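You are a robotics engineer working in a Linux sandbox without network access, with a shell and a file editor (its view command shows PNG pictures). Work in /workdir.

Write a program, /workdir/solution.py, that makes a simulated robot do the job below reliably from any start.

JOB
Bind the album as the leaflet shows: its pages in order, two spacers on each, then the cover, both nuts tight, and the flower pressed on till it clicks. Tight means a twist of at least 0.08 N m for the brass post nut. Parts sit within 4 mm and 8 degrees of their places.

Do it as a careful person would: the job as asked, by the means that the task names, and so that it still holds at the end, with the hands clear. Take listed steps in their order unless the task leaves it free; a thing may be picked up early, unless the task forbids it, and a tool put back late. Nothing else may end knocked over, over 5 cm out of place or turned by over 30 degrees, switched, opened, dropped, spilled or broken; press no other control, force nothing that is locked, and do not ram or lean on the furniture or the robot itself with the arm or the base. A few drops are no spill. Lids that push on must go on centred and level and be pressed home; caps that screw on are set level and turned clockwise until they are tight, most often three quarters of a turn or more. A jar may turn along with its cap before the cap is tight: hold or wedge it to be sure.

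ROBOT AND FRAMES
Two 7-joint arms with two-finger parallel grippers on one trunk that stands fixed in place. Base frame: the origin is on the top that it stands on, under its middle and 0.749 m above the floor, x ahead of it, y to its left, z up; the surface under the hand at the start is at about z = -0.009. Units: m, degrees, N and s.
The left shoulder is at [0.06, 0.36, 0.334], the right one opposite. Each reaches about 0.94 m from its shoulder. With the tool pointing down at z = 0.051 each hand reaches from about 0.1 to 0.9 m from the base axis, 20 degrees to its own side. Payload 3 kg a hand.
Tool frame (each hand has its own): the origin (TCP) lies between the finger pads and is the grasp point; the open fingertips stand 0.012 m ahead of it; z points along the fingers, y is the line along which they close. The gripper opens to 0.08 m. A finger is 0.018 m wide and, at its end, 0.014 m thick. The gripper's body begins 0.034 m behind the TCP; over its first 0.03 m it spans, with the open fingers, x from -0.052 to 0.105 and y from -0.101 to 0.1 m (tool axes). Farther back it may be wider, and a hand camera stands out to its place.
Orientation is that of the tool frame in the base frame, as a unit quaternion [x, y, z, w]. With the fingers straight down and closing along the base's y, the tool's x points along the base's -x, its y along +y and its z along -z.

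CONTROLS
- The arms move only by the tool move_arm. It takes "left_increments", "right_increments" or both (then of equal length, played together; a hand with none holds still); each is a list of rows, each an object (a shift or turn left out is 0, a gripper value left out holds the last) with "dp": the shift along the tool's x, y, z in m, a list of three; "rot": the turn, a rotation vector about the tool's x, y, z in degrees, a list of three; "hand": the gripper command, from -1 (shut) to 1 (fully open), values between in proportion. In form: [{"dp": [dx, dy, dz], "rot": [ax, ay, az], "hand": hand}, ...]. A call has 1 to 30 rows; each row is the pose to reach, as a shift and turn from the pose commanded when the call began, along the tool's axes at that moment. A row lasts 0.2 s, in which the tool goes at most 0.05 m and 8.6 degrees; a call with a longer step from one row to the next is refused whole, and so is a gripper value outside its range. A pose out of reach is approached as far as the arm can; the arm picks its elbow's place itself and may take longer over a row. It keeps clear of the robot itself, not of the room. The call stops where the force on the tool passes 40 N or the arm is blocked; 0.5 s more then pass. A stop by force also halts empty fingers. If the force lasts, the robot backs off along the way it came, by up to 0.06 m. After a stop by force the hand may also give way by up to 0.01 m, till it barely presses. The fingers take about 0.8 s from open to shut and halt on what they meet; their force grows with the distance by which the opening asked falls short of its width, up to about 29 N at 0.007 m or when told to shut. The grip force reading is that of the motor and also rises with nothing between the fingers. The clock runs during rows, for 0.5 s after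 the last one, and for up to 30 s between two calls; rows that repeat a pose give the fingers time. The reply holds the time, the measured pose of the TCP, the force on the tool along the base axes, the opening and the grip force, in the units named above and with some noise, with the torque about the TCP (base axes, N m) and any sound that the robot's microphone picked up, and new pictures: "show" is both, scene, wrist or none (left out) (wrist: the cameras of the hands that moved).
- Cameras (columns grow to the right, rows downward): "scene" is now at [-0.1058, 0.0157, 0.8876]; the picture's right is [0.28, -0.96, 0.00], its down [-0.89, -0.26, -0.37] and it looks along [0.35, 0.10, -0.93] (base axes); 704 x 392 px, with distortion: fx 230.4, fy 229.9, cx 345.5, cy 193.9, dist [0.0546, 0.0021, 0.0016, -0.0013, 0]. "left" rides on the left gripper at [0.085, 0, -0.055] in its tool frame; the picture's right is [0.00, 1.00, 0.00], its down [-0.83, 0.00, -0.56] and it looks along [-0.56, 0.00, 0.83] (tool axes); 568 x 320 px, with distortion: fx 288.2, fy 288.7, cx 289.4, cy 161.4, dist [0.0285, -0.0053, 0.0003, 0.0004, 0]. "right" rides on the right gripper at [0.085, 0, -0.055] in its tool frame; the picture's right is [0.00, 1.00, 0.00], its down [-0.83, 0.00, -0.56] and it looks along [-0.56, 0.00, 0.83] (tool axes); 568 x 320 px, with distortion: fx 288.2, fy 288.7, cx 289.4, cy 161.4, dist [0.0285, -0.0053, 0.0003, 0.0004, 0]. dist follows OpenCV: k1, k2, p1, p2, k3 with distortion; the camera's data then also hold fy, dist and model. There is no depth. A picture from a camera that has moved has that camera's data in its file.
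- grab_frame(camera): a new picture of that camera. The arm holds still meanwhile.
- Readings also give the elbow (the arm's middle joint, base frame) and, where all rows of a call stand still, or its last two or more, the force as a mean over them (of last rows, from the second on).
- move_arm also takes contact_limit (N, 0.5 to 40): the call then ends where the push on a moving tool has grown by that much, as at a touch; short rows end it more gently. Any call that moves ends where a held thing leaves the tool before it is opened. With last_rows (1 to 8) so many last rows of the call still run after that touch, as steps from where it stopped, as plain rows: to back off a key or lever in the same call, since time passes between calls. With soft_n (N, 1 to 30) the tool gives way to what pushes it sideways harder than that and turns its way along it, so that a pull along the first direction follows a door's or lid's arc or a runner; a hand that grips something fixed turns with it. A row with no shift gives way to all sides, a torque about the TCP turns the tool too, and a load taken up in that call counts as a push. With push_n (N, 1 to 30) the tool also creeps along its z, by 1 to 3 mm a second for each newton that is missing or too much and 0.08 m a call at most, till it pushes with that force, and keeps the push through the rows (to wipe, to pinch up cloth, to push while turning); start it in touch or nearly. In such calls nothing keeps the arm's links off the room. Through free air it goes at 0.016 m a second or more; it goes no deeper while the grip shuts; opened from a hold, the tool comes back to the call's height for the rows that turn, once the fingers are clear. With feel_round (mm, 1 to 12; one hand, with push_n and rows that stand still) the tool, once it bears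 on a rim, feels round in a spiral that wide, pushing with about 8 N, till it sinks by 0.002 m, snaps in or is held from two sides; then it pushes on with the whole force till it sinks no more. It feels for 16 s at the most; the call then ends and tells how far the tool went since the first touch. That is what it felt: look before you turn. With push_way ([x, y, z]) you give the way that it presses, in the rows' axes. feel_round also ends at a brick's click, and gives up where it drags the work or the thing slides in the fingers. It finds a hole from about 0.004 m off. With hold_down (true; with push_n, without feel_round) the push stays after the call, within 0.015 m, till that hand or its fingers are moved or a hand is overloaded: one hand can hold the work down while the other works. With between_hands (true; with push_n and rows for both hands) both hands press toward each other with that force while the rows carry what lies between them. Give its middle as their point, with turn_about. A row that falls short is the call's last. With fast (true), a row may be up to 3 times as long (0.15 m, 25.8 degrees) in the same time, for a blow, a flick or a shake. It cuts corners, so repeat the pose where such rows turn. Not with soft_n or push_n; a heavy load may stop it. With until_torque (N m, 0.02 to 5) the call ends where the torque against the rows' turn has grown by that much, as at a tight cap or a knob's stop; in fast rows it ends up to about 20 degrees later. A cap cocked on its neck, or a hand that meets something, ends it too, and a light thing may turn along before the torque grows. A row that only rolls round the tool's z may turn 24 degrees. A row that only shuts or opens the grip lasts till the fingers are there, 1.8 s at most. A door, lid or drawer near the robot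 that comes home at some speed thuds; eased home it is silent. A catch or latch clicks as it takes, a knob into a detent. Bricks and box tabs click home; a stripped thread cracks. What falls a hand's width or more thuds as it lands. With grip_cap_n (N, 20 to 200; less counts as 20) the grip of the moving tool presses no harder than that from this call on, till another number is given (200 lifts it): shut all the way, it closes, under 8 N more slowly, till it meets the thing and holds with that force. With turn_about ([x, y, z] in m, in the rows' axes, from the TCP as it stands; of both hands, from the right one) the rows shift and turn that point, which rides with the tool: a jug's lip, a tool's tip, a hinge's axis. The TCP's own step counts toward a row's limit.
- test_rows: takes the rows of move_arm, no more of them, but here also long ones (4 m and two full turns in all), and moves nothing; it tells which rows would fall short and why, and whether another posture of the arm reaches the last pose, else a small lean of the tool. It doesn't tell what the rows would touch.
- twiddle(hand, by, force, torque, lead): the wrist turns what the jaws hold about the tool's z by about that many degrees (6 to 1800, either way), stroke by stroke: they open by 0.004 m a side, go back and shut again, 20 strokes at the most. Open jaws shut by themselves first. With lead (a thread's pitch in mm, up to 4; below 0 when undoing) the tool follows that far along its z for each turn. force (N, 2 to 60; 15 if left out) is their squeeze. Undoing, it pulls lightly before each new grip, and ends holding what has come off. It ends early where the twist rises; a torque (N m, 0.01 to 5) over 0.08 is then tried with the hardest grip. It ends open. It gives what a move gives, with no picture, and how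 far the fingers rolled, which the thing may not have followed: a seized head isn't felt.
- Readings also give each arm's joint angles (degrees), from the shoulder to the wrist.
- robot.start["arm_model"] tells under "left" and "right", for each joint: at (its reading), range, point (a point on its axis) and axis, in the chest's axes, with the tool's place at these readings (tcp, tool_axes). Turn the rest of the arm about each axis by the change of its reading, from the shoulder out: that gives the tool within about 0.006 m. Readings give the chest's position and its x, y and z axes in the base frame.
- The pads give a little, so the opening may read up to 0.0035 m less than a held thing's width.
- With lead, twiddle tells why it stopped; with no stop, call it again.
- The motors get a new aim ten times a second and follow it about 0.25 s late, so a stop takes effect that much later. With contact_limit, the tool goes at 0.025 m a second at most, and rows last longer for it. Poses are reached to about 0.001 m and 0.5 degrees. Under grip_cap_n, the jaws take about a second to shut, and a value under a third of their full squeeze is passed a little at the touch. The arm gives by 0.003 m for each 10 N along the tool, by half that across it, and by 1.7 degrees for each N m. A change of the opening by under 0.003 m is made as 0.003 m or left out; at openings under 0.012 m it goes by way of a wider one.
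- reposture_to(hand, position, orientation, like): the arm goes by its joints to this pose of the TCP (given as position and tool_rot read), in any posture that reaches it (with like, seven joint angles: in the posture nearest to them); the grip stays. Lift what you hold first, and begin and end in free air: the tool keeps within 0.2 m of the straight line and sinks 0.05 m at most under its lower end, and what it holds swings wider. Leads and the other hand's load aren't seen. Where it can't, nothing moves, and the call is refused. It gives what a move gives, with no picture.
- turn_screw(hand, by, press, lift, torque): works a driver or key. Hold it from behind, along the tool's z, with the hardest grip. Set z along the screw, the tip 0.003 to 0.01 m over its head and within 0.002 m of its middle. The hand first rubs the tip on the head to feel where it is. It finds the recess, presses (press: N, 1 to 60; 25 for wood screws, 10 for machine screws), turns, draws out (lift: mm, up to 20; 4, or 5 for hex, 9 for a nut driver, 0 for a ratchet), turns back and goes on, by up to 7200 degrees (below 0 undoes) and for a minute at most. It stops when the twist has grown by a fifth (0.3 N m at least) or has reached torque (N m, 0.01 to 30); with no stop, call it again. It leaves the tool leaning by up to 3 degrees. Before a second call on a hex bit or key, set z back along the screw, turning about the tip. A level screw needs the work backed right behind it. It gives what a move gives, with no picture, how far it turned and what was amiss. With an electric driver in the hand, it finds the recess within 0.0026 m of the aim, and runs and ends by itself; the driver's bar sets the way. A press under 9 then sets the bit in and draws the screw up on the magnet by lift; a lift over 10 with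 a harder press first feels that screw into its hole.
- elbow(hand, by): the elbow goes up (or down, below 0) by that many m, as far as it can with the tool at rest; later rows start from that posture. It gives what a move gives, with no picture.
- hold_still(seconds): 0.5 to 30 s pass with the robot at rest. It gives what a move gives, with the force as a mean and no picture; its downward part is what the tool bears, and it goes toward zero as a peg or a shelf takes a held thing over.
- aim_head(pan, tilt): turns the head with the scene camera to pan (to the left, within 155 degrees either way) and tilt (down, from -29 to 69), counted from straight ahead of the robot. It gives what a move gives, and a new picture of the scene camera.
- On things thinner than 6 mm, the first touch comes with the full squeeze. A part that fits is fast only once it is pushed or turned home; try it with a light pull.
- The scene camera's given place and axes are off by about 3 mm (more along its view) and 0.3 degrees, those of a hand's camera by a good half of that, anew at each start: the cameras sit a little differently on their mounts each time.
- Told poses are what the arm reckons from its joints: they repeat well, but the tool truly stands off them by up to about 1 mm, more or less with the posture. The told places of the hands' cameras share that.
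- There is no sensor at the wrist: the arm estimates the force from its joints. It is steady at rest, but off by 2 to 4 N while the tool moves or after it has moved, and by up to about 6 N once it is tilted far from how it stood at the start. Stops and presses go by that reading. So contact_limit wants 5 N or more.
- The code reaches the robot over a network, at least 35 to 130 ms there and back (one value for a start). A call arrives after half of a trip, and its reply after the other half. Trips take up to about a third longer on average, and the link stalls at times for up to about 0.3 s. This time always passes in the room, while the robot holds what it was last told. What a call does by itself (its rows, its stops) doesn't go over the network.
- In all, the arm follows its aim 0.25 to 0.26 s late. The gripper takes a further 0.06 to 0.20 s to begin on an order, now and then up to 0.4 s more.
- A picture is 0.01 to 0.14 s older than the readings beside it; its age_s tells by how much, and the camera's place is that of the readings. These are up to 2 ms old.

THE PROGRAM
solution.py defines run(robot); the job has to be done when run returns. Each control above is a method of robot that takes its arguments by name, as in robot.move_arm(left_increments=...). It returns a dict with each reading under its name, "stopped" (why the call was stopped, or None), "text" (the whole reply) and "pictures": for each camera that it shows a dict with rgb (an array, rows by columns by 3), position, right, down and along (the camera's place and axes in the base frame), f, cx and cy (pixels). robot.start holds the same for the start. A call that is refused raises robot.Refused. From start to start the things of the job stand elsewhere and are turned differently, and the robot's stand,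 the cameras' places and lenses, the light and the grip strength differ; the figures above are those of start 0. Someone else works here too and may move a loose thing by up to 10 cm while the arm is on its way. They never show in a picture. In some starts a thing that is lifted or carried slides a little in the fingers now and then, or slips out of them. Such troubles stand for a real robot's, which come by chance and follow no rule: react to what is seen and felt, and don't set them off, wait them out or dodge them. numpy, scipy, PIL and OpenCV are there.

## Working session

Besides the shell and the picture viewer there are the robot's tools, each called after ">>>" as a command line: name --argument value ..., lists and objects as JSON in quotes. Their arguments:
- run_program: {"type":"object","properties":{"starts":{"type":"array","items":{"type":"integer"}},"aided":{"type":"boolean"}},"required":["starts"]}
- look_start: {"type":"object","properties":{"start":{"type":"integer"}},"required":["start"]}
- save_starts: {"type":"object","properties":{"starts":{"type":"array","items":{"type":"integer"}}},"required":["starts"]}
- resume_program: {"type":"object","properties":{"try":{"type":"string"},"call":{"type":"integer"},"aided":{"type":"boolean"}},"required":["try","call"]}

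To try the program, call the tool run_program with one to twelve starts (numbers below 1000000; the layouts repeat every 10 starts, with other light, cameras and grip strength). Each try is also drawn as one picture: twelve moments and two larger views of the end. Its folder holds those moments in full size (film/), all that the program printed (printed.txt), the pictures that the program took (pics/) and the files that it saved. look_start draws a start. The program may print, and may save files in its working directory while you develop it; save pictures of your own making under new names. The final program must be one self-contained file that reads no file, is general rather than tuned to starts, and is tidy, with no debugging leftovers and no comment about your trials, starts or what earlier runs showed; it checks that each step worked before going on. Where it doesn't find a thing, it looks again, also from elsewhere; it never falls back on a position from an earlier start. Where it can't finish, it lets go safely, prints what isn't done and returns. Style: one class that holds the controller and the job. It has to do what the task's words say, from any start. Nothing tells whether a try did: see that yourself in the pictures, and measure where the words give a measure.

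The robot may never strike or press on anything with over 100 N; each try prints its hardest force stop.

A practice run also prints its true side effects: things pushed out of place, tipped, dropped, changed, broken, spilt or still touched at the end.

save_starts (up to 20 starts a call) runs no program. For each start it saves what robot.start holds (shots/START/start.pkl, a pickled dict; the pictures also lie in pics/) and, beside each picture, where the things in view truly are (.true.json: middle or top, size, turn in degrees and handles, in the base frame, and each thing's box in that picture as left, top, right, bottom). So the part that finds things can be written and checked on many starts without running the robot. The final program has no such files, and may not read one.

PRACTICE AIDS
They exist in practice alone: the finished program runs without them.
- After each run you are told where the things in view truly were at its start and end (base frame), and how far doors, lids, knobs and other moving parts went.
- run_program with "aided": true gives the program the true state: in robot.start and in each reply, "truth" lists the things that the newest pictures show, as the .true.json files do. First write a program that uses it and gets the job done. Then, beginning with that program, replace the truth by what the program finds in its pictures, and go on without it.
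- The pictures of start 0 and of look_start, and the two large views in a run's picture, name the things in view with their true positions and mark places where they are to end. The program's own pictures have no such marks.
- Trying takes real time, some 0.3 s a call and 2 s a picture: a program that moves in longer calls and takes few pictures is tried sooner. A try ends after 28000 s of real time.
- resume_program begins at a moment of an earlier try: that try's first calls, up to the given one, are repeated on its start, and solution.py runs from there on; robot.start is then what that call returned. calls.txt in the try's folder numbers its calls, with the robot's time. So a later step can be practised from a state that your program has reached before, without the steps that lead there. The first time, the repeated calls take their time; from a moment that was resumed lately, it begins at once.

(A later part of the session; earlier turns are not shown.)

```bash
cd /workdir; cat src/d_arm.py src/e_hold.py; sed -n 1,330p src/f_job.py
```

```text
# ---------------------------------------------------------------------------- the arms
# The figures are those of the right arm; the left one is its mirror image.

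HANDS = ('left', 'right')
OTHER = {'left': 'right', 'right': 'left'}
MIRROR = {'left': np.diag([1.0, -1.0, 1.0]), 'right': np.eye(3)}
FOOT, SHOULDER = np.array([0.06, -0.36, 0]), np.array([0.06, -0.36, 0.334])
UPPER_ARM, FOREARM, WRIST = np.array([(0.0825, 0, 0.316), (-0.0825, 0, 0.384), (-0.088, 0, 0.207)])
JOINT_ENDS = np.array([(-164, 164), (-99, 99), (-164, 164), (30, 174), (-164, 164), (-33, 130), (-209, 119)])
FINGERTIP, FINGER_HALF_WIDTH, PALM, FULL_GAP = 0.012, 0.009, 0.034, 0.08

# Balls that cover the arm: link, middle in the link's frame, radius. Link 7 is the tool.
BALLS = np.array(
    [(0, 0, 0, .01, .072), (0, 0, 0, .055, .066), (0, 0, 0, .1, .06), (0, -.06, 0, .07, .06),
     (0, -.09, .03, .02, .065), (0, -.09, -.03, .02, .065), (0, 0, .065, -.005, .032), (0, 0, -.065, -.005, .032),
     (1, 0, 0, -.19, .057), (1, 0, 0, -.15, .057), (1, 0, -.015, -.115, .057), (1, 0, -.05, -.06, .052),
     (1, 0, -.075, 0, .056), (1, 0, -.025, 0, .057),
     (2, 0, .025, 0, .057), (2, 0, .075, 0, .056), (2, 0, .05, .06, .052), (2, 0, .012, .12, .057),
     (2, 0, 0, .17, .057),
     (3, 0, 0, .216, .057), (3, .015, .015, .256, .052), (3, .0825, .06, .316, .052), (3, .0825, .02, .316, .052),
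     (4, 0, -.02, 0, .052), (4, 0, -.06, 0, .052), (4, -.0825, 0, .095, .056), (4, -.07, -.015, .06, .052),
     (5, 0, 0, -.22, .054), (5, 0, .05, -.18, .04), (5, 0, .075, -.13, .032), (5, 0, .085, -.085, .034),
     (5, 0, .09, -.045, .037), (5, 0, .08, 0, .05), (5, 0, .035, 0, .05), (5, 0, -.005, 0, .05),
     (6, -.088, 0, -.035, .047), (6, -.088, 0, .01, .047), (7, 0, 0, -.16, .046), (7, 0, 0, -.13, .046),
     (7, .09, 0, -.064, .025), (7, .06, 0, -.09, .015), (7, -.028, 0, -.065, .026), (7, 0, -.065, -.125, .028)]
    + [(7, 0, y, z, r) for y in (-.077, -.04, 0, .04, .077) for z, r in ((-.058, .025), (-.088, .028))]
    + [(7, 0, side * y, z, r) for side in (-1, 1) for y, z, r in ((.021, 0, .013), (.03, -.025, .016))])
LINK, RADIUS = BALLS[:, 0].astype(int), BALLS[:, 4]
SWINGING = (LINK >= 3) & ((LINK < 7) | (BALLS[:, 3] < -PALM))  # all that sweeps the room, but for the fingers
FEET = [block(level(MIRROR[hand] @ FOOT - up(0.02)), (0.15, 0.15, 0.4), 0.075) for hand in HANDS]
PLATE_CORNERS = [MIRROR[hand] @ FOOT + rot_z(bearing) @ (radius, 0, 0)  # of the square plates under the feet
                 for hand in HANDS for bearing in (-45, 45) for radius in (0.11, 0.121)]
PILLARS = [up(0)] + [MIRROR[hand] @ FOOT for hand in HANDS]
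MAST = [block(level((0, 0, -0.01)), (0.108, 0.108, 0.065), 0.054),
        block(level((-0.045, 0, 0.05)), (0.17, 0.07, 0.07)),
        block(np.array([-0.025, 0, 0.12, 0, -7, 0]), (0.05, 0.05, 0.68)),
        block(level((-0.12, 0, 0.78)), (0.2, 0.2, 0.2))]


def tool_axes(yaw, lean=0.0):
    """Fingers down with the camera looking along yaw; leaning turns the camera to look more steeply."""
    return rot_z(yaw) @ rot_y(180 + lean)


def turn_between(start, end):
    """The rotation vector from one orientation to another, about the first one's axes."""
    return Rotation.from_matrix(np.swapaxes(start, -1, -2) @ end).as_rotvec(degrees=True)


def link_frames(hand, joints):
    """Origins and axes of the foot, the six links and the tool, for each row of joint angles."""
    joints = np.atleast_2d(joints)
    axes = [rot_z(np.zeros(len(joints)))]
    for number in range(7):
        axes.append(axes[-1] @ (rot_y if number % 2 else rot_z)(joints[:, number]))
    shoulder = axes[0] @ SHOULDER
    elbow = shoulder + axes[3] @ UPPER_ARM
    wrist = elbow + axes[4] @ FOREARM
    origins = [axes[0] @ FOOT, shoulder, shoulder, shoulder, elbow, wrist, wrist, wrist + axes[6] @ WRIST]
    return np.stack(origins, 1) @ MIRROR[hand], MIRROR[hand] @ np.stack(axes, 1) @ MIRROR[hand]


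def ball_middles(hand, joints):
    origins, axes = link_frames(hand, joints)
    return origins[:, LINK] + np.einsum('nkij,kj->nki', axes[:, LINK], BALLS[:, 1:4] @ MIRROR[hand])


def least_gap(balls, some, other_balls, others):
    """For each posture, the least distance between two sets of balls."""
    first, second = balls[:, some], other_balls[:, others].transpose(0, 2, 1)
    squares = np.sum(first ** 2, 2, keepdims=True) + np.sum(second ** 2, 1, keepdims=True) - 2 * first @ second
    return (np.sqrt(np.abs(squares)) - RADIUS[some, None] - RADIUS[others]).min((1, 2))


def joint_room(joints):
    """How far the joint that is nearest to an end is from it."""
    return np.minimum(joints - JOINT_ENDS[:, 0], JOINT_ENDS[:, 1] - joints).min(-1)


def awkwardness(joints):
    """A cost for a swung elbow, a stretched arm and joints near their ends."""
    return (np.abs(joints[..., 2]) / 100 + (joints[..., 2] / 55) ** 4 + np.abs(joints[..., 4]) / 30
            + np.maximum(0, 65 - joints[..., 3]) / 20 + np.maximum(0, 7 - joint_room(joints)) / 2)


def postures(hand, position, axes):
    """Joint angles that reach a pose of the tool, the least awkward first."""
    position, axes = MIRROR[hand] @ position, MIRROR[hand] @ axes @ MIRROR[hand]
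    plain = heading(position - SHOULDER) - heading(np.cross(axes[:, 1], up(1)))
    q7 = np.arange(JOINT_ENDS[6, 0] - 1, JOINT_ENDS[6, 1], 3.0) + plain % 3
    frame6 = axes @ rot_z(-q7)
    reach = position - frame6 @ WRIST - SHOULDER
    upper, fore = length(UPPER_ARM), length(FOREARM)
    found = []
    with np.errstate(invalid='ignore'):
        q4 = np.degrees(np.arccos((length(reach) ** 2 - upper ** 2 - fore ** 2) / (2 * upper * fore))
                        + np.arctan2(UPPER_ARM[0], UPPER_ARM[2]) - np.arctan2(FOREARM[0], FOREARM[2]))
        reach4, reach6 = rot_y(-q4) @ UPPER_ARM + FOREARM, np.einsum('nji,nj->ni', frame6, reach)
        for wrist_side, shoulder_side in itertools.product((1, -1), repeat=2):
            q6 = np.degrees(wrist_side * np.arccos(reach4[:, 2] / np.hypot(reach6[:, 0], reach6[:, 2]))
                            - np.arctan2(reach6[:, 0], reach6[:, 2]))
            q5 = wrap(heading(reach4.T) - heading(np.einsum('nij,nj->in', rot_y(q6), reach6)))
            frame3 = frame6 @ rot_y(-q6) @ rot_z(-q5) @ rot_y(-q4)
            q1 = heading(shoulder_side * frame3[:, :, 2].T)
            q2 = shoulder_side * np.degrees(np.arccos(frame3[:, 2, 2]))
            q3 = heading(shoulder_side * (frame3[:, 2] * (-1, 1, 1)).T)
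            found.append(np.stack([q1, q2, q3, q4, q5, wrap(q6), q7], 1))
    found = np.vstack(found)
    found = found[joint_room(found) > 1.5]
    return found[np.argsort(awkwardness(found))]


def follow(hand, joints, position, axes):
    """Where these postures go when rows take the tool to a nearby pose: by the least joint motion."""
    for _ in range(3):
        origins, frames = link_frames(hand, joints)
        hinges = np.stack([frames[:, k + 1, :, 1] if k % 2 else MIRROR[hand][1, 1] * frames[:, k + 1, :, 2]
                           for k in range(7)], 1)
        jacobian = np.dstack([np.cross(hinges, origins[:, 7:] - origins[:, 1:]), hinges])
        error = np.c_[position - origins[:, 7], Rotation.from_matrix(axes @ frames[:, 7].transpose(0, 2, 1)).as_rotvec()]
        joints = joints + np.degrees(np.einsum('ni,nij->nj', error, np.linalg.pinv(jacobian)))
    return joints


def ring_posture(hand, inward, radius, height, lean=0.0):
    """The plain posture with the tool at this bearing and distance from the arm's own foot."""
    yaw = inward * MIRROR[hand][1, 1]
    return postures(hand, MIRROR[hand] @ FOOT + rot_z(yaw) @ (radius, 0, height), tool_axes(yaw, lean))[0]


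def stepping_stones(hand, ends):
    """Postures that may serve on the way between these two: plain ones, and others close to either end."""
    origins, axes = link_frames(hand, ends)
    bearings = heading((origins[:, 7] @ MIRROR[hand] - FOOT).T)
    rings = [ring_posture(hand, 0, radius, height) for radius in (0.35, 0.45) for height in (0.17, 0.34)]
    stones = [np.r_[q1, ring[1:6], q7] for q1 in (*np.linspace(*bearings, 3), -20, 20)
              for ring in rings for q7 in ends[:, 6]]
    for end, position, turn, bearing in zip(ends, origins[:, 7], axes[:, 7], bearings):
        for shift in (up(0.08), *(rot_z(np.arange(0, 360, 60)) @ (0.08, 0, 0.04))):
            near = follow(hand, end[None], position + shift, turn)[0]
            halfway = (near + np.r_[bearing, rings[2][1:6], near[6]]) / 2
            stones += [near, follow(hand, halfway[None], position + 1.5 * shift, link_frames(hand, halfway)[1][0, 7])[0]]
    return np.array([stone for stone in stones if joint_room(stone) > 3])


# ---------------------------------------------------------------------------- holding things

# For each kind: its width between the fingers, and the turn after which they fit on it again.
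GRIPS = {'pink': (0.025, 90), 'yellow': (0.028, 36), 'green': (0.028, 60), 'blue': (0.027, 30),
         'orange': (0.023, 90), 'cover': (0.018, 180), 'spacer': (0.016, 15), 'nut': (0.022, 15),
         'flower': (0.025, 60)}
GRIPS.update({kind: GRIPS[part_of(kind)] for kind in UPTURNED})
GRIPS.update({kind: (GRIPS[part_of(kind)][0] + 0.0015, 30) for kind in EDGEWISE})
TIP_ROOM = 0.0015  # under the fingertips while they hold a thing
SIDE_ROOM = 0.005  # between each open finger and the thing
CLOSE = 0.03  # the height over its goal from which the tool goes down slowly
# The corners of the gripper's body that come down when it leans.
HEELS = np.array([(x, y, -0.0465) for x in (-0.052, 0.1) for y in (-0.024, -0.012, 0, 0.012, 0.024)])


def make_hold(hand, kind, turn=0, lean=0, ahead=0.0, aside=0):
    """A way to hold a thing; grip is its pose from the TCP of a tool that has this lean and no yaw.

    With aside (-1 or 1) the hand comes wide open, and one finger sweeps the thing to the middle."""
    corner = tool_axes(0, abs(lean)) @ (-FINGER_HALF_WIDTH, 0, FINGERTIP)  # the lowest one of a finger
    lowest = min(corner[2], *HEELS @ tool_axes(0, lean)[2])
    room = TIP_ROOM if lean < 50 else TIP_ROOM / 3
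    gap = GRIPS[kind][0] + 2 * SIDE_ROOM
    place = (min(corner[0], 0) + ahead, aside * (FULL_GAP - gap) / 2, lowest - room) - rot_z(turn) @ handle_of(kind)
    return SimpleNamespace(hand=hand, kind=kind, turn=turn, lean=lean, ahead=ahead, room=room,
                           gap=FULL_GAP if aside else gap, grip=level(place, turn))


def tool_for(hold, pose):
    """The tool's position and axes that put the held thing at this pose."""
    turn = axes_of(pose) @ axes_of(hold.grip).T
    return pose[:3] - turn @ hold.grip[:3], turn @ tool_axes(0, hold.lean)


def withdrawn(position, axes, rise=CLOSE):
    """Where the tool is when it has risen from a place: steeply at first, then back along the fingers."""
    return position + up(rise) + axes[:, 2] / axes[2, 2] * (1, 1, 0) * (rise - 0.65 * min(rise, CLOSE))


def finger_points(gap):
    """The corners of both fingers and the points halfway between them, in the tool frame."""
    one = FINGER[np.array(np.triu_indices(len(FINGER)))].mean(0) + (0, gap / 2, 0)
    return np.vstack([one, one * (1, -1, 1)])


# ---------------------------------------------------------------------------- the job

HOVER = 0.115  # height of the TCP over the table before it goes down to a thing
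PARKED = ring_posture('right', -60, 0.36, 0.38)
# From where a hand looks over the table (bearing, radius, height, lean), and how that changes with setbacks.
SURVEY = np.array([(inward, 0.35, 0.36, 8) for inward in (-45, 10, 60)]
                  + [(inward, 0.27, 0.36, 32) for inward in (55, 0, -60)])
SURVEY_SHIFT = np.array([-8, 0.02, 0, 0])
# How a thing may be taken: the lean, how far ahead of the pads' middle it then sits, and the side that it is swept from.
STANCES = ([(lean, 0, 0) for lean in (0, 15, -15, -25, 28, 38, 46, 52, 55)]
           + [(52, 0, -1), (52, 0, 1), (57, 0.002, 0), (10, -0.007, 0), (-10, 0.007, 0)])
TIPPING_LEANS = (-30, 52)  # taken with the first and laid down with the second, a part makes a quarter turn
# Room that an arm keeps from itself, from the other arm and from the furniture.
WIDE_BERTH, CLOSE_BERTH = np.array([0.055, 0.05, 0.025]), np.array([0.028, 0.04, 0.004])
# Where a hole is tried in turn until it takes its pin.
SEARCH = [rot_z(turn) @ (radius, 0, 0) for radius, step in ((0, 360), (0.0016, 60), (0.003, 36))
          for turn in range(0, 360, step)]
# The turns against the board in which a part may be put on.
SEAT_TURNS = {**dict.fromkeys(SHEETS, (0,)), **dict.fromkeys(('spacer', 'nut'), (0, -25, 25, 180, 155, 205)),
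              'flower': (-90, 90)}
TOUCH, PRESS = 7, 30  # N
GIVE = 0.0004  # by which a hand backs off after a touch
PAD_GIVE = 0.0015  # by which the opening reads less than a held thing's width
TIGHT, THREAD_PITCH = 0.14, 0.9  # N m, mm
SURE = 0.88  # the score from which a sighted thing is taken for real
TRIES = 10


class AlbumBinder:
    """Drives the robot and binds the album. A step that goes wrong raises RuntimeError and is tried again."""

    def __init__(self, robot):
        self.robot = robot
        self.reading = robot.start
        self.flaws = {}  # the mount error and the colour cast of each hand's camera
        self.table = 0.0
        self.touches = []  # heights at which the fingers have felt the table
        self.board = None  # its pose, at the height of the table
        self.pile = BOARD_FACE  # height of the album's topmost face
        self.room = list(MAST)
        self.steps = list(binding_steps())
        self.done = 0
        self.things = []  # the loose parts
        self.first_look = None  # its views, and where the sheets and the small parts lay in them
        self.hold = None
        self.clicked = False
        self.setbacks = 0  # in the present step
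        self.in_doubt = False  # whether a part may be elsewhere than listed
        self.brought = False  # whether the present step's part has been on its way to the album
        self.misses = []  # poses at which a closer look found nothing
        self.dice = np.random.default_rng(0)

    # ------------------------------------------------------------------------ readings and plain moves

    def joints(self, hand):
        return np.array(self.reading[f'{hand}_joint angles'], float)

    def tool(self, hand):
        return (np.array(self.reading[f'{hand}_position'], float),
                Rotation.from_quat(self.reading[f'{hand}_tool_rot']).as_matrix())

    def gap(self, hand):
        return self.reading[f'{hand}_finger_gap']

    def picture(self, camera):
        return self.robot.grab_frame(camera=camera)['pictures'][camera]

    def look(self, hand):
        return make_view(self.picture(hand), self.gap(hand), *self.flaws[hand])

    def look_twice(self, hand):
        """A view from a step to the roomier side, and one from where the hand is."""
        position, axes = self.tool(hand)
        sides = position + np.outer((-0.05, 0.05), axes[:, 1])
        joints = follow(hand, np.tile(self.joints(hand), (2, 1)), sides, axes)
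        room = np.c_[self.spare_room(hand, joints, self.room) - CLOSE_BERTH, joint_room(joints) / 200].min(1)
        self.glide(hand, sides[room.argmax()], axes)
        aside = self.look(hand)
        self.glide(hand, position, axes)
        return [aside, self.look(hand)]

    def command(self, control, **arguments):
        """Calls a control of the robot and tells why it stopped early, if it did."""
        self.reading = getattr(self.robot, control)(**arguments)
        stopped = self.reading['stopped']
        self.clicked |= any(sound in str(self.reading.get('heard')) for sound in ('snap', 'click'))
        if self.hold and ('left the' in (stopped or '') or self.gap(self.hold.hand) < 0.004):
            kind, self.hold = self.hold.kind, None
            raise RuntimeError(f'the {kind} slipped out of the fingers')
        return stopped

    def glide(self, hand, position, axes=None, step=0.025, **options):
        """Moves the tool in a straight line, in rows of about this length."""
        start, start_axes = self.tool(hand)
        shift = (position - start) @ start_axes
        turn = np.zeros(3) if axes is None else turn_between(start_axes, axes)
        count = int(np.clip(np.ceil(max(length(shift) / step, length(turn) / 6)), 1, 30))
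        rows = [{'dp': (share * shift).tolist(), 'rot': (share * turn).tolist()}
                for share in np.arange(1, count + 1) / count]
        return self.command('move_arm', **{f'{hand}_increments': rows}, **options)

    def carry(self, pose, **options):
        return self.glide(self.hold.hand, *tool_for(self.hold, pose), **options)

    def reach(self, hand, position, axes, **options):
        """Glides where a foot of the robot may be in the way: the tool goes round it and may stay a little short."""
        foot = min(PILLARS, key=lambda pillar: length(pillar - position))
        for _ in range(8):
            stopped = self.glide(hand, position, axes, **options)
            if stopped or 'out of reach' not in self.reading['text']:
                return stopped
            back = self.tool(hand)[0] + rot_z(heading(position - foot)) @ (0.002, 0, 0)
            self.glide(hand, back)
            position = max(position, np.r_[back[:2], position[2]], key=lambda point: length(point - foot))
        return 'out of reach'

    def set_gap(self, hand, gap):
        self.command('move_arm', **{f'{hand}_increments': [{'hand': float(2 * gap / FULL_GAP - 1)}]})

    def open_for(self, hold):
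        self.set_gap(hold.hand, hold.gap)

    def hover_over(self, position, axes):
        return withdrawn(position, axes, self.table + HOVER - position[2])

    def rise(self, hand):
        position, axes = self.tool(hand)
        hover = self.hover_over(position, axes)
        if hover[2] > position[2] + CLOSE and length((hover - position)[:2]) > 0.005:
            self.reach(hand, withdrawn(position, axes), axes, step=0.01)
        if hover[2] > position[2] + 0.005:
            self.reach(hand, hover, axes, step=0.02)

    def approach(self, hold, pose):
        position, axes = tool_for(hold, pose)
        self.reach(hold.hand, withdrawn(position, axes), axes)

    def let_go(self):
        hold, self.hold = self.hold, None
        self.open_for(hold)
        self.rise(hold.hand)

    # ------------------------------------------------------------------------ ways for the arms

    def solids(self):
        """The furniture, the table and the album as far as it is bound."""
        if self.board is None:
            return self.room
        return self.room + [block(raised(self.board, -0.1), (3, 3, 0.096))] + self.album(HANDLE_HEIGHT)

    def album(self, headroom=0.0):
        """The solids of the jig, the posts and the pile of sheets."""
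        parts = JIG_RAILS + [(hole, (0.008, 0.008, POST_TOP)) for hole in HOLES]
        parts.append((up(0), (*SIZE['board'][:2], self.pile + headroom)))
        return [block(shifted(self.board, place), size) for place, size in parts]

    def ground(self, point):
        """The height of what is under a point: the album, the jig or the table."""
        heights = self.table + np.array([JIG[2], self.pile])
        solid = distance_to(self.album(), [(*point[:2], height) for height in heights]) < 0.001
        return max(heights[solid], default=self.table)

    def spare_room(self, hand, joints, solids, other_joints=PARKED):
        """For each posture, the distance of the arm from itself, from the other arm and from the solids."""
        balls, others = ball_middles(hand, joints), ball_middles(OTHER[hand], other_joints)
        return np.c_[least_gap(balls, SWINGING & (LINK >= 5), balls, LINK <= 2),
                     least_gap(balls, SWINGING, others, LINK >= 0),
                     (distance_to(solids, balls[:, SWINGING]) - RADIUS[SWINGING]).min(1)]

    def room_on_the_way(self, hand, joints):
        """The same beyond the wide berth, and that of the fingers with what they hold."""
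        points = finger_points(self.gap(hand))
        if self.hold and self.hold.hand == hand:
            points = np.vstack([points, on(self.hold.grip, underside(self.hold.kind)) @ tool_axes(0, self.hold.lean)])
        origins, axes = link_frames(hand, joints)
        points = origins[:, 7:] + points @ axes[:, 7].transpose(0, 2, 1)
        free = np.minimum(distance_to(self.solids() + FEET, points), points[..., 2] - self.table - 0.03)
        spare = self.spare_room(hand, joints, self.solids(), self.joints(OTHER[hand]))
        return np.c_[spare - WIDE_BERTH, free.min(1) - 0.02]

    def route(self, hand, goal):
        """The postures through which an arm gets to the goal, by straight moves of its joints."""
        ends = np.array([self.joints(hand), goal])
        least = np.minimum(0, self.room_on_the_way(hand, ends).min(0)) - 0.004
        nodes = np.vstack([ends, stepping_stones(hand, ends)])
        nodes = nodes[(self.room_on_the_way(hand, nodes) > least).all(1)]
        effort = 40 + length((nodes[:, None] - nodes) * (1, 1, 1, 1, 0.5, 0.5, 0.3))
        effort *= 1 + self.setbacks * self.dice.random(effort.shape)

        def is_free(first, last):
            joints = np.linspace(first, last, 3 + int(np.abs(last - first).max() / 3))
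            way = link_frames(hand, joints)[0][:, 7]
            return (length(way - np.linspace(way[0], way[-1], len(way))).max() < 0.17
                    and way[:, 2].min() > min(way[0, 2], way[-1, 2]) - 0.04
                    and (self.room_on_the_way(hand, joints) > least).all())

        queue, reached = [(0, 0, [0])], set()
        while queue:
            _, cost, path = heapq.heappop(queue)
            if path[-1] in reached or len(path) > 1 and not is_free(*nodes[path[-2:]]):
                continue
            if path[-1] == 1:
                return nodes[path[1:]]
            reached.add(path[-1])
            for node in set(range(len(nodes))) - reached:
                further = cost + effort[path[-1], node]
                heapq.heappush(queue, (further + (node != 1) * effort[node, 1], further, path + [node]))
        raise RuntimeError(f'the {hand} arm has no free way')

    def swing(self, hand, joints, short=False):
        """Moves an arm to a posture by its joints. A refused swing is made in short parts, and those by rows."""
        position, axes = (part[0, 7] for part in link_frames(hand, joints))
        try:
            stopped = self.command('reposture_to', hand=hand, position=position.tolist(), like=joints.tolist(),
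                                   orientation=Rotation.from_matrix(axes).as_quat().tolist())
        except self.robot.Refused:
            stopped = (self.glide(hand, position, axes) if short else
                       any(self.swing(hand, part, True) for part in np.linspace(self.joints(hand), joints, 9)[1:]))
        return stopped or length(self.tool(hand)[0] - position) > 0.02

    def travel(self, hand, goal):
        """Takes an arm to a posture through free air."""
        if np.abs(goal - self.joints(hand)).max() > 3 and any(self.swing(hand, one) for one in self.route(hand, goal)):
            raise RuntimeError(f'the {hand} arm was stopped on its way')

    def park(self, hand):
        self.travel(hand, PARKED)

    def go_to(self, way):
        self.park(OTHER[way.hold.hand])
        self.travel(way.hold.hand, way.joints)

    def way_to(self, hold, pose, neighbours=None):
        """The posture from which the hand gets down to a thing at this pose, with its cost; None if there is none.

        Without neighbours to keep the fingers clear of, the pose is one on the album."""
        position, axes = tool_for(hold, pose)
        free, solids = 0.02, self.room
        if neighbours is not None:
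            gaps = np.arange(hold.gap, GRIPS[hold.kind][0], -0.025)
            corners = position + np.vstack([HEELS, *map(finger_points, gaps)]) @ axes.T
            free, solids = min(free, distance_to(neighbours, corners).min()), self.solids()
        if free < 0.002:
            return None
        hover = self.hover_over(position, axes)
        above = postures(hold.hand, hover, axes)[:60]
        above = above[(self.spare_room(hold.hand, above, solids) > WIDE_BERTH).all(1)] if len(above) else above
        below, cost = above, awkwardness(above) + 100 * (0.02 - free)
        stages = [(point, axes) for point in (*np.linspace(hover, withdrawn(position, axes), 3)[1:],
                                              position - up(hold.room))]
        if hold.kind == 'nut' and neighbours is None:
            stages += [(position, axes @ rot_z(turn)) for turn in (25, 50, 75)]
        for stage in stages:
            if not len(above):
                return None
            below = follow(hold.hand, below, *stage)
            spare = self.spare_room(hold.hand, below, solids) - CLOSE_BERTH
            cost = cost + 30 * np.maximum(0.02 - spare.min(1), 0) + 300 * np.maximum(0.015 - spare[:, :2].min(1), 0)
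            good = (spare > 0).all(1) & (joint_room(below) > 1.5)
            above, below, cost = above[good], below[good], cost[good]
        if not len(above):
            return None
        return SimpleNamespace(hold=hold, pose=pose, joints=above[cost.argmin()], cost=cost.min())

    def parts(self):
        """The kinds and poses of the loose parts and of those that were put on the album last."""
        return ([(thing.kind, thing.pose) for thing in self.things]
                + [(kind, shifted(self.board, place)) for _, kind, place in self.steps[:self.done][-3:]])

    def neighbours(self, kind, pose):
        """The solids around a thing that lies at this pose, but for those that it lies on."""
        solids = self.album() + [solid for other, place in self.parts() if 0 < length((place - pose)[:2]) < 0.2
                                 for solid in blocks_of(other, place)]
        return self.room + [solid for solid in solids if distance_to([solid], on(pose, handle_of(kind))) > 0.004]

    def ways_to_take(self, kind, pose, holds):
        neighbours = self.neighbours(kind, pose)
        turns = range(0, 360, GRIPS[kind][1]) if kind in ROUND else (0,)
        return [way for hold in holds for turn in turns if (way := self.way_to(hold, turned(pose, turn), neighbours))]

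    # ------------------------------------------------------------------------ finding things

    def unfold(self):
        """Takes both hands from where they start up to their parking places."""
        for hand in HANDS:
            x, y, z = self.tool(hand)[0]
            self.glide(hand, np.array([x, y, max(z, 0.33)]), step=0.04)
            self.glide(hand, np.array([min(x, 0.44), y, 0.36]), step=0.04)
        for hand in sorted(HANDS, key=lambda side: abs(self.joints(side)[0])):
            self.travel(hand, np.r_[0, PARKED[1:]])
            self.park(hand)

    def survey(self):
        """Looks over the table with both hands and lists the loose parts."""
        views = []
        for hand in HANDS:
            self.rise(hand)
            self.park(hand)
        for hand in HANDS:
            self.set_gap(hand, FULL_GAP)
            pictures = []
            for stop in SURVEY + self.setbacks // 2 * SURVEY_SHIFT:
                self.travel(hand, ring_posture(hand, *stop))
                pictures.append(self.picture(hand))
            self.park(hand)
            self.flaws[hand] = mount_error_of(pictures), cast_of(pictures)
            views += [make_view(picture, FULL_GAP, *self.flaws[hand]) for picture in pictures]
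        if self.board is None:
            self.find_workplace(views)
        self.things, self.in_doubt = [], False
        self.list_sheets(views)
        self.list_small_parts(views)
        self.first_look = self.first_look or SimpleNamespace(
            views=views, sheets={thing.kind: thing.pose for thing in self.things if thing.kind in SHEETS},
            places=[thing.pose for thing in self.things if thing.kind in SMALL_PARTS],
            complete=[kind for kind in SMALL_PARTS if len(self.likely(kind)) == self.needed(kind)])

    def needed(self, kind):
        return sum(step[1] == part_of(kind) for step in self.steps[self.done:])

    def missing(self, kind):
        """How many more loose parts of a kind are needed than are listed."""
        return self.needed(kind) - sum(part_of(thing.kind) == part_of(kind) for thing in self.things)

    def keep(self, views, found, least):
        """Lists as many of the sighted things as are missing: those that the views agree on best."""
        def enter(thing, bar):
            if thing.score > bar and self.missing(thing.kind) and (thing.kind in SHEETS or self.is_vacant(thing.pose)):
                self.things.append(thing)
```

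```bash
cd /workdir; sed -n 330,600p src/f_job.py
```

```text
        things = []
        for sighting in found:
            if self.missing(sighting.kind):
                kind, pose, score = self.appraise(views, sighting.kind, sighting.pose)
                score -= 0.06 * sum(length((pose - miss)[:2]) < 0.01 for miss in self.misses)
                score -= 0.2 * (kind in EDGEWISE and pose[2] < self.ground(pose) - 0.005)  # too flat
                if kind not in SHEETS or on(pose, underside(kind))[:, 2].max() < self.table + 0.006:
                    pose = level(np.r_[pose[:2], self.ground(pose)], pose[3])
                things.append(SimpleNamespace(kind=kind, pose=pose, score=score))
                enter(things[-1], 0.99 + self.is_on_sheet(pose))
        for thing in sorted(things, key=lambda one: 0.1 * self.is_on_sheet(one.pose) - one.score):
            enter(thing, least)

    def is_on_sheet(self, place):
        sheets = [block(thing.pose, SIZE[thing.kind]) for thing in self.things if thing.kind in SHEETS]
        return distance_to(sheets, place[:3]) < 0.002

    def is_vacant(self, pose):
        """Whether a small part can lie here, where no post, no handle and no other part is known to be."""
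        taken = np.vstack([on(self.board, HOLES)] + [on(place, handle_of(kind)) for kind, place in self.parts()])
        return length((taken - pose[:3])[:, :2]).min() > 0.009

    def appraise(self, views, part, rough):
        """The kind, pose and score of a sighting. After the first look, a small part counts as far as it is new."""
        upright, score = agreement(views, part, rough)
        if part in SHEETS or not self.first_look:
            return part, upright, score
        kind, pose = lie_of(views, part, rough, score)
        if kind == part:
            return part, upright, score - max(self.former_sharpness(part, upright) - 0.3, 0)
        pose, score = agreement(views, kind, pose)
        news = sharpness(views, kind, pose) - self.former_sharpness(kind, pose)
        return kind, pose, score * min(0.98, news / (0.85 if part == 'spacer' else 0.55))

    def former_sharpness(self, kind, pose):
        """How much a spot that was bare at the first look was like this part then. A sheet takes its print along."""
        first = self.first_look
        bare = part_of(kind) in first.complete
        for sheet, now in self.parts():
            if sheet in first.sheets and distance_to([block(now, SIZE[sheet])], pose[:3]) < 0.012:
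                pose = turned(shifted(first.sheets[sheet], (pose - now)[:3] @ axes_of(now)), pose[3] - now[3])
                bare = True
                break
        bare &= all(length((place - pose)[:2]) > 0.015 for place in first.places)
        return max(sharpness(first.views, kind, pose), 0) if bare else 0

    def list_sheets(self, views):
        """Looks for the sheets on the table, and for those that aren't there on top of other things."""
        for height in (0, 0.025, 0.05, 0.07):
            kinds = [kind for kind in SHEETS if self.missing(kind)]
            found = merged(one for view in views if kinds for one in find_sheets(view, kinds, self.table + height))
            self.keep(views, [thing for thing in found if thing.kind != 'cover' or self.done
                              or length((thing.pose - self.board)[:2]) > 0.03], 0.6)

    def list_small_parts(self, views):
        """Looks for the small parts on the table and, after the first look, on top of other things too."""
        def possible(point):
            return (point[0] > -0.1 and 0 < distance_to(FEET, point) < 0.68 and point[2] == self.ground(point)
                    and distance_to(self.room, point + up(0.004)) > 0.001 and (later or not self.is_on_sheet(point)))

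        later = self.first_look is not None
        found = [one for height in ((0, JIG[2], self.pile) if later else (0,)) for view in views
                 for one in find_small_parts(view, self.table + height, possible, later)]
        self.keep(views, merged(one for one in found if one[2] > 0.7 or later and one[0] == 'flower'),
                  0.7 - 0.03 * self.setbacks)

    def find_workplace(self, views):
        """Finds the table's height, the board in its jig and the leaflet, and sets the bounds of the work."""
        pages = merged(one for view in views for one in find_sheets(view, PAGES, self.table))
        if not pages:
            raise RuntimeError('no page is in view')
        self.table = np.median([fit(views, page.kind, outline_of(page.kind), page.pose,
                                    (0.005, 0.005, 0.008, 1))[0][2] for page in pages])
        teal = merged(one for view in views
                      for one in find_sheets(view, ['board'], self.table + BOARD_FACE - SIZE['board'][2]))
        covers = [one[1] for view in views for one in find_sheets(view, ['cover'], self.table) if one[2] > 0.6]
        boards = [thing.pose for thing in teal if all(length((thing.pose - cover)[:2]) > 0.05 for cover in covers)]
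        if not boards:
            raise RuntimeError('the back board is not in view')
        board = level(np.r_[boards[0][:2], self.table], wrap(boards[0][3] + 90, 180) - 90)
        self.command('aim_head', pan=0, tilt=66)
        leaflet = find_leaflet(make_view(self.reading['pictures']['scene']), views, board)
        self.board, self.room = board, MAST + surroundings(board, leaflet)

    def confirm(self, views, kind, listed, doubt):
        """Where exactly a thing lies that should be near this pose; the last of the views is the closest."""
        pose = listed
        if kind in SHEETS and pose[2] > self.table + 0.002:
            pose, _ = fit(views, kind, outline_of(kind), pose, (doubt, doubt, 0.001, 2, 2, 2))
        pose, steps = locate(views[-1:], kind, pose, doubt)
        hidden = (np.isnan(steps).mean() > 0.65 or len(views) > 1 and 0.4 < support(steps, 0.1) < 0.65
                  or distance_to(MAST, np.linspace(views[-1].position, listed[:3], 30)).min() < 0.005)
        if hidden or kind in ('edgewise flower', 'upturned flower'):  # these fade in the hand's shade
            return listed
        if support(steps, 0.1) < 0.65 or length((pose - listed)[:2]) > 7 * doubt:
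            self.misses.append(listed)
            raise RuntimeError(f'the {kind} is no longer where it was')
        return pose

    def find_seated(self, delivery, rise):
        """The pose of a part that sits in its place, or at most this much higher; None if none does."""
        hand, kind, seat = delivery.hold.hand, delivery.hold.kind, delivery.pose
        self.go_to(delivery)
        if kind == 'spacer':  # it shows its outline and hides the page's colour
            view = self.look(hand)
            bare = likeness(ring_tone(view, raised(seat, 0.004), 0.0055), PAGES[self.done // 3])
            return seat if support(locate([view], kind, seat, 0.001)[1], 0.3) > bare else None
        pose, steps = locate(self.look_twice(hand), kind, raised(seat, rise / 2), 0.0015, 0.001 + rise / 3)
        off = pose - seat
        in_place = length(off[:2]) < 0.4 * SIZE[kind][0] and -0.004 < off[2] < 0.005 + rise
        return pose if in_place and support(steps, 0.15) > 0.6 else None

    def free_post_length(self):
        return np.clip(POST_TOP - self.pile - HANDLE_HEIGHT - 0.001, 0.005, 0.03)

    def measure_board(self, hand):
        """Takes the empty hand over the posts and sets the board's pose by them."""
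        middle = HOLES.mean(0)
        above = on(self.board, middle + up(HOVER))
        found = np.vstack([postures(hand, above + rot_z(yaw) @ (0.035, 0, 0), tool_axes(yaw, lean))[:20]
                           for yaw in self.board[3] + np.array([0, 180]) for lean in (0, 10)])
        found = found[(self.spare_room(hand, found, self.solids()) > WIDE_BERTH).all(1)]
        self.park(OTHER[hand])
        self.travel(hand, found[awkwardness(found).argmin()])
        pose = find_pins(self.look_twice(hand), shifted(self.board, middle + up(POST_TOP)), HOLES - middle,
                         self.free_post_length())
        self.board = level(np.r_[on(pose, -middle)[:2], self.table], pose[3])

    def examine(self, view):
        """Measures how the thing sits in the fingers. Tells whether it sits well, and much as it did before."""
        hold = self.hold
        turn = tool_axes(0, hold.lean) @ view.tool_axes.T
        local = SimpleNamespace(**{**vars(view), 'position': turn @ (view.position - view.tcp), 'axes': view.axes @ turn.T})
        spread = {'spacer': (0.0015, 0.0003), 'nut': (0.0015, 0.0003),
                  'flower': (0.001, 0.0003, 0, 8)}.get(hold.kind, (0.002, 0.001, 0.002, 2, 3, 1))
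        outline = outline_of(hold.kind)
        grip, steps = fit([local], 'any' if hold.kind == 'flower' else hold.kind, outline, hold.grip, spread)
        slide, hold.grip = length((grip - hold.grip)[:3]), grip
        if hold.kind == 'nut' and abs(fit([local], 'nut', outline, grip, (0.001, 0, 0, 0, 5))[0][4]) > 8:
            return False
        return support(steps, 0.1) > 0.55 and (hold.kind in SHEETS or slide < 0.002)

    def check_hold(self, view):
        if not self.examine(view):
            raise RuntimeError(f'the {self.hold.kind} has slid in the fingers')

    # ------------------------------------------------------------------------ fetching things

    def touch_down(self, hold, pose, depth=0.008):
        """Feels for what a thing lies on and gives its pose by that. A touch on the table also corrects its height."""
        touched = self.reach(hold.hand, *tool_for(hold, shifted(pose, up(-depth))), step=0.001, contact_limit=TOUCH)
        felt = raised(pose, self.tool(hold.hand)[0][2] - GIVE + hold.room - tool_for(hold, pose)[0][2])
        if touched and abs(pose[2] - self.table) < 0.002:
            self.touches.append(felt[2])
            change = np.median(self.touches) - self.table
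            self.table += change
            self.board = raised(self.board, change)
            for thing in self.things:
                thing.pose = raised(thing.pose, change)
        return felt

    def feel_table(self):
        hold = make_hold('right', 'spacer')
        way, _ = self.free_place(hold, [hold])
        self.go_to(way)
        self.open_for(hold)
        for _ in range(2):
            pose = raised(way.pose, self.table - way.pose[2])
            self.glide(hold.hand, *tool_for(hold, raised(pose, 0.008)))
            self.touch_down(hold, pose, 0.015)
        self.rise(hold.hand)

    def pick(self, way):
        hold, pose = way.hold, way.pose
        hand, kind = hold.hand, hold.kind
        self.go_to(way)
        self.things = [thing for thing in self.things if length((thing.pose - pose)[:2]) > 0]
        self.open_for(hold)
        views = [self.look(hand)]
        pose = self.confirm(views, kind, pose, 0.003)
        self.approach(hold, pose)
        views.append(self.look(hand))
        if not self.grasp(hold, self.confirm(views, kind, pose, 0.001)):
            self.misses.append(pose)
            raise RuntimeError(f'the fingers did not get the {kind}')

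    def grasp(self, hold, pose):
        """Feels down for what the thing lies on, shuts the fingers and rises. Tells whether they got it."""
        hand, kind, gap = hold.hand, hold.kind, self.gap(hold.hand)
        if self.reach(hand, *tool_for(hold, shifted(pose, up(0.003))), step=0.004, contact_limit=TOUCH + 2):
            raise RuntimeError(f'the fingers met something above the {kind}')
        pose = self.touch_down(hold, pose)
        self.reach(hand, *tool_for(hold, pose))
        self.set_gap(hand, 0)
        turn, width = hold.turn, GRIPS[kind][0]
        if kind in EDGEWISE:  # it swivels until the pads lie on its rim or on its faces
            on_faces = self.gap(hand) < SIZE[kind][0] + 0.002
            turn, width = (turn // 180 * 180 + 90, SIZE[kind][0]) if on_faces else (turn - wrap(turn, 180), width)
        if abs(self.gap(hand) + PAD_GIVE - width) > 0.003:
            self.set_gap(hand, gap)
        else:
            self.hold = make_hold(hand, kind, turn, hold.lean, hold.ahead)
            self.hold.grip[2] += tool_for(hold, pose)[0][2] - self.tool(hand)[0][2]
            if hold.turn == hold.lean == 0 and kind == part_of(kind):
                self.examine(self.look(hand))
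        self.rise(hand)
        return self.hold is not None

    def feel_for_spacer(self):
        """Feels for a missing spacer at the corners of the arms' base plates, which can hide so low a thing."""
        for corner in PLATE_CORNERS:
            if way := self.choose('spacer', [level(corner + up(self.table))]):
                self.go_to(way)
                self.set_gap(way.hold.hand, 0.045)
                self.approach(way.hold, way.pose)
                if self.grasp(way.hold, way.pose):
                    return self.free_hands()

    def free_place(self, hold, wanted):
        """The way to lay a thing on a free place of the table, and the way to take it from there with a wanted hold."""
        yaws = (0,) if hold.kind in ROUND else range(0, 360, 30)
        poses = np.array([(x, self.board[1] + y, self.table, yaw, 0, 0) for x in np.arange(0.1, 0.62, 0.025)
                          for y in np.arange(-0.45, 0.46, 0.025) for yaw in yaws])
        solids = self.room + FEET + [block(self.board, np.add(JIG, 0.06))]
        solids += [one for thing in self.things for one in blocks_of(thing.kind, thing.pose)]
        free = distance_to(solids, poses[:, None, :3] + underside(hold.kind) @ axes_of(poses).transpose(0, 2, 1)).min(1)
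        reach = np.min([np.abs(length(poses[:, :2] - (MIRROR[one.hand] @ FOOT)[:2]) - 0.45) for one in wanted], 0)
        cost = (length(poses[:, :3] - self.tool(hold.hand)[0]) - 8 * np.minimum(free, 0.045)
                + 8 * np.maximum(reach - 0.1, 0))
        for rank, pose in enumerate(poses[free > 0.015][np.argsort(cost[free > 0.015])]):
            ways = [way for way in self.ways_to_take(hold.kind, pose, [hold]) if way.cost < 2.5 + rank / 200]
            again = ways and [way for way in self.ways_to_take(hold.kind, pose, wanted) if way.cost < 1.5 + rank / 200]
            if again:
                return min(ways, key=self.effort), min(again, key=self.effort)
        raise RuntimeError(f'there is no free place for the {hold.kind}')

    def set_down(self, wanted=None):
        """Lays the held thing on a free place and gives the way to take it again, with a wanted or a plain hold."""
        hold = self.hold
        way, again = self.free_place(hold, wanted or [make_hold(hand, hold.kind) for hand in HANDS])
        self.go_to(way)
        self.approach(hold, way.pose)
        self.carry(raised(way.pose, 0.003), step=0.004, contact_limit=TOUCH + 2)
        self.carry(raised(way.pose, -0.003), step=0.001, contact_limit=TOUCH)
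        self.let_go()
        self.things.append(SimpleNamespace(kind=hold.kind, pose=way.pose, score=1.0))
        return again

    def effort(self, way):
        hand = way.hold.hand
        return way.cost + np.abs(way.joints - self.joints(hand)).max() / 300 + self.setbacks * self.dice.random()

    def choose(self, kind, poses, wanted=()):
        """The best way to take one of these things, if any: with a wanted hold, unless another is much easier."""
        options = [(self.effort(way), way) for pose in poses for way in self.ways_to_take(kind, pose, wanted)]
        turns = (0,) if kind in ROUND else range(0, 360, GRIPS[kind][1])
        for lean, ahead, aside in STANCES:
            detour = 2.5 + abs(lean) / 40 + 1000 * abs(ahead) + abs(aside) / 4 + (lean > 52 and kind in ROUND)
            if (kind in ROUND or not aside) and all(effort > detour for effort, _ in options):
                holds = [make_hold(hand, kind, turn, lean, ahead, aside) for hand in HANDS for turn in turns]
                options += [(self.effort(way) + detour, way) for pose in poses
                            for way in self.ways_to_take(kind, pose, holds)]
        return min(options, key=lambda option: option[0])[1] if options else None

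    def clear_album(self):
        """Moves aside the parts that the growing album would put out of reach."""
        for thing in [one for one in self.things if one.score > SURE and length((one.pose - self.board)[:2]) < 0.2]:
            pile, self.pile = self.pile, COVER_FACE
            later = self.choose(thing.kind, [thing.pose])
            self.pile = pile
```

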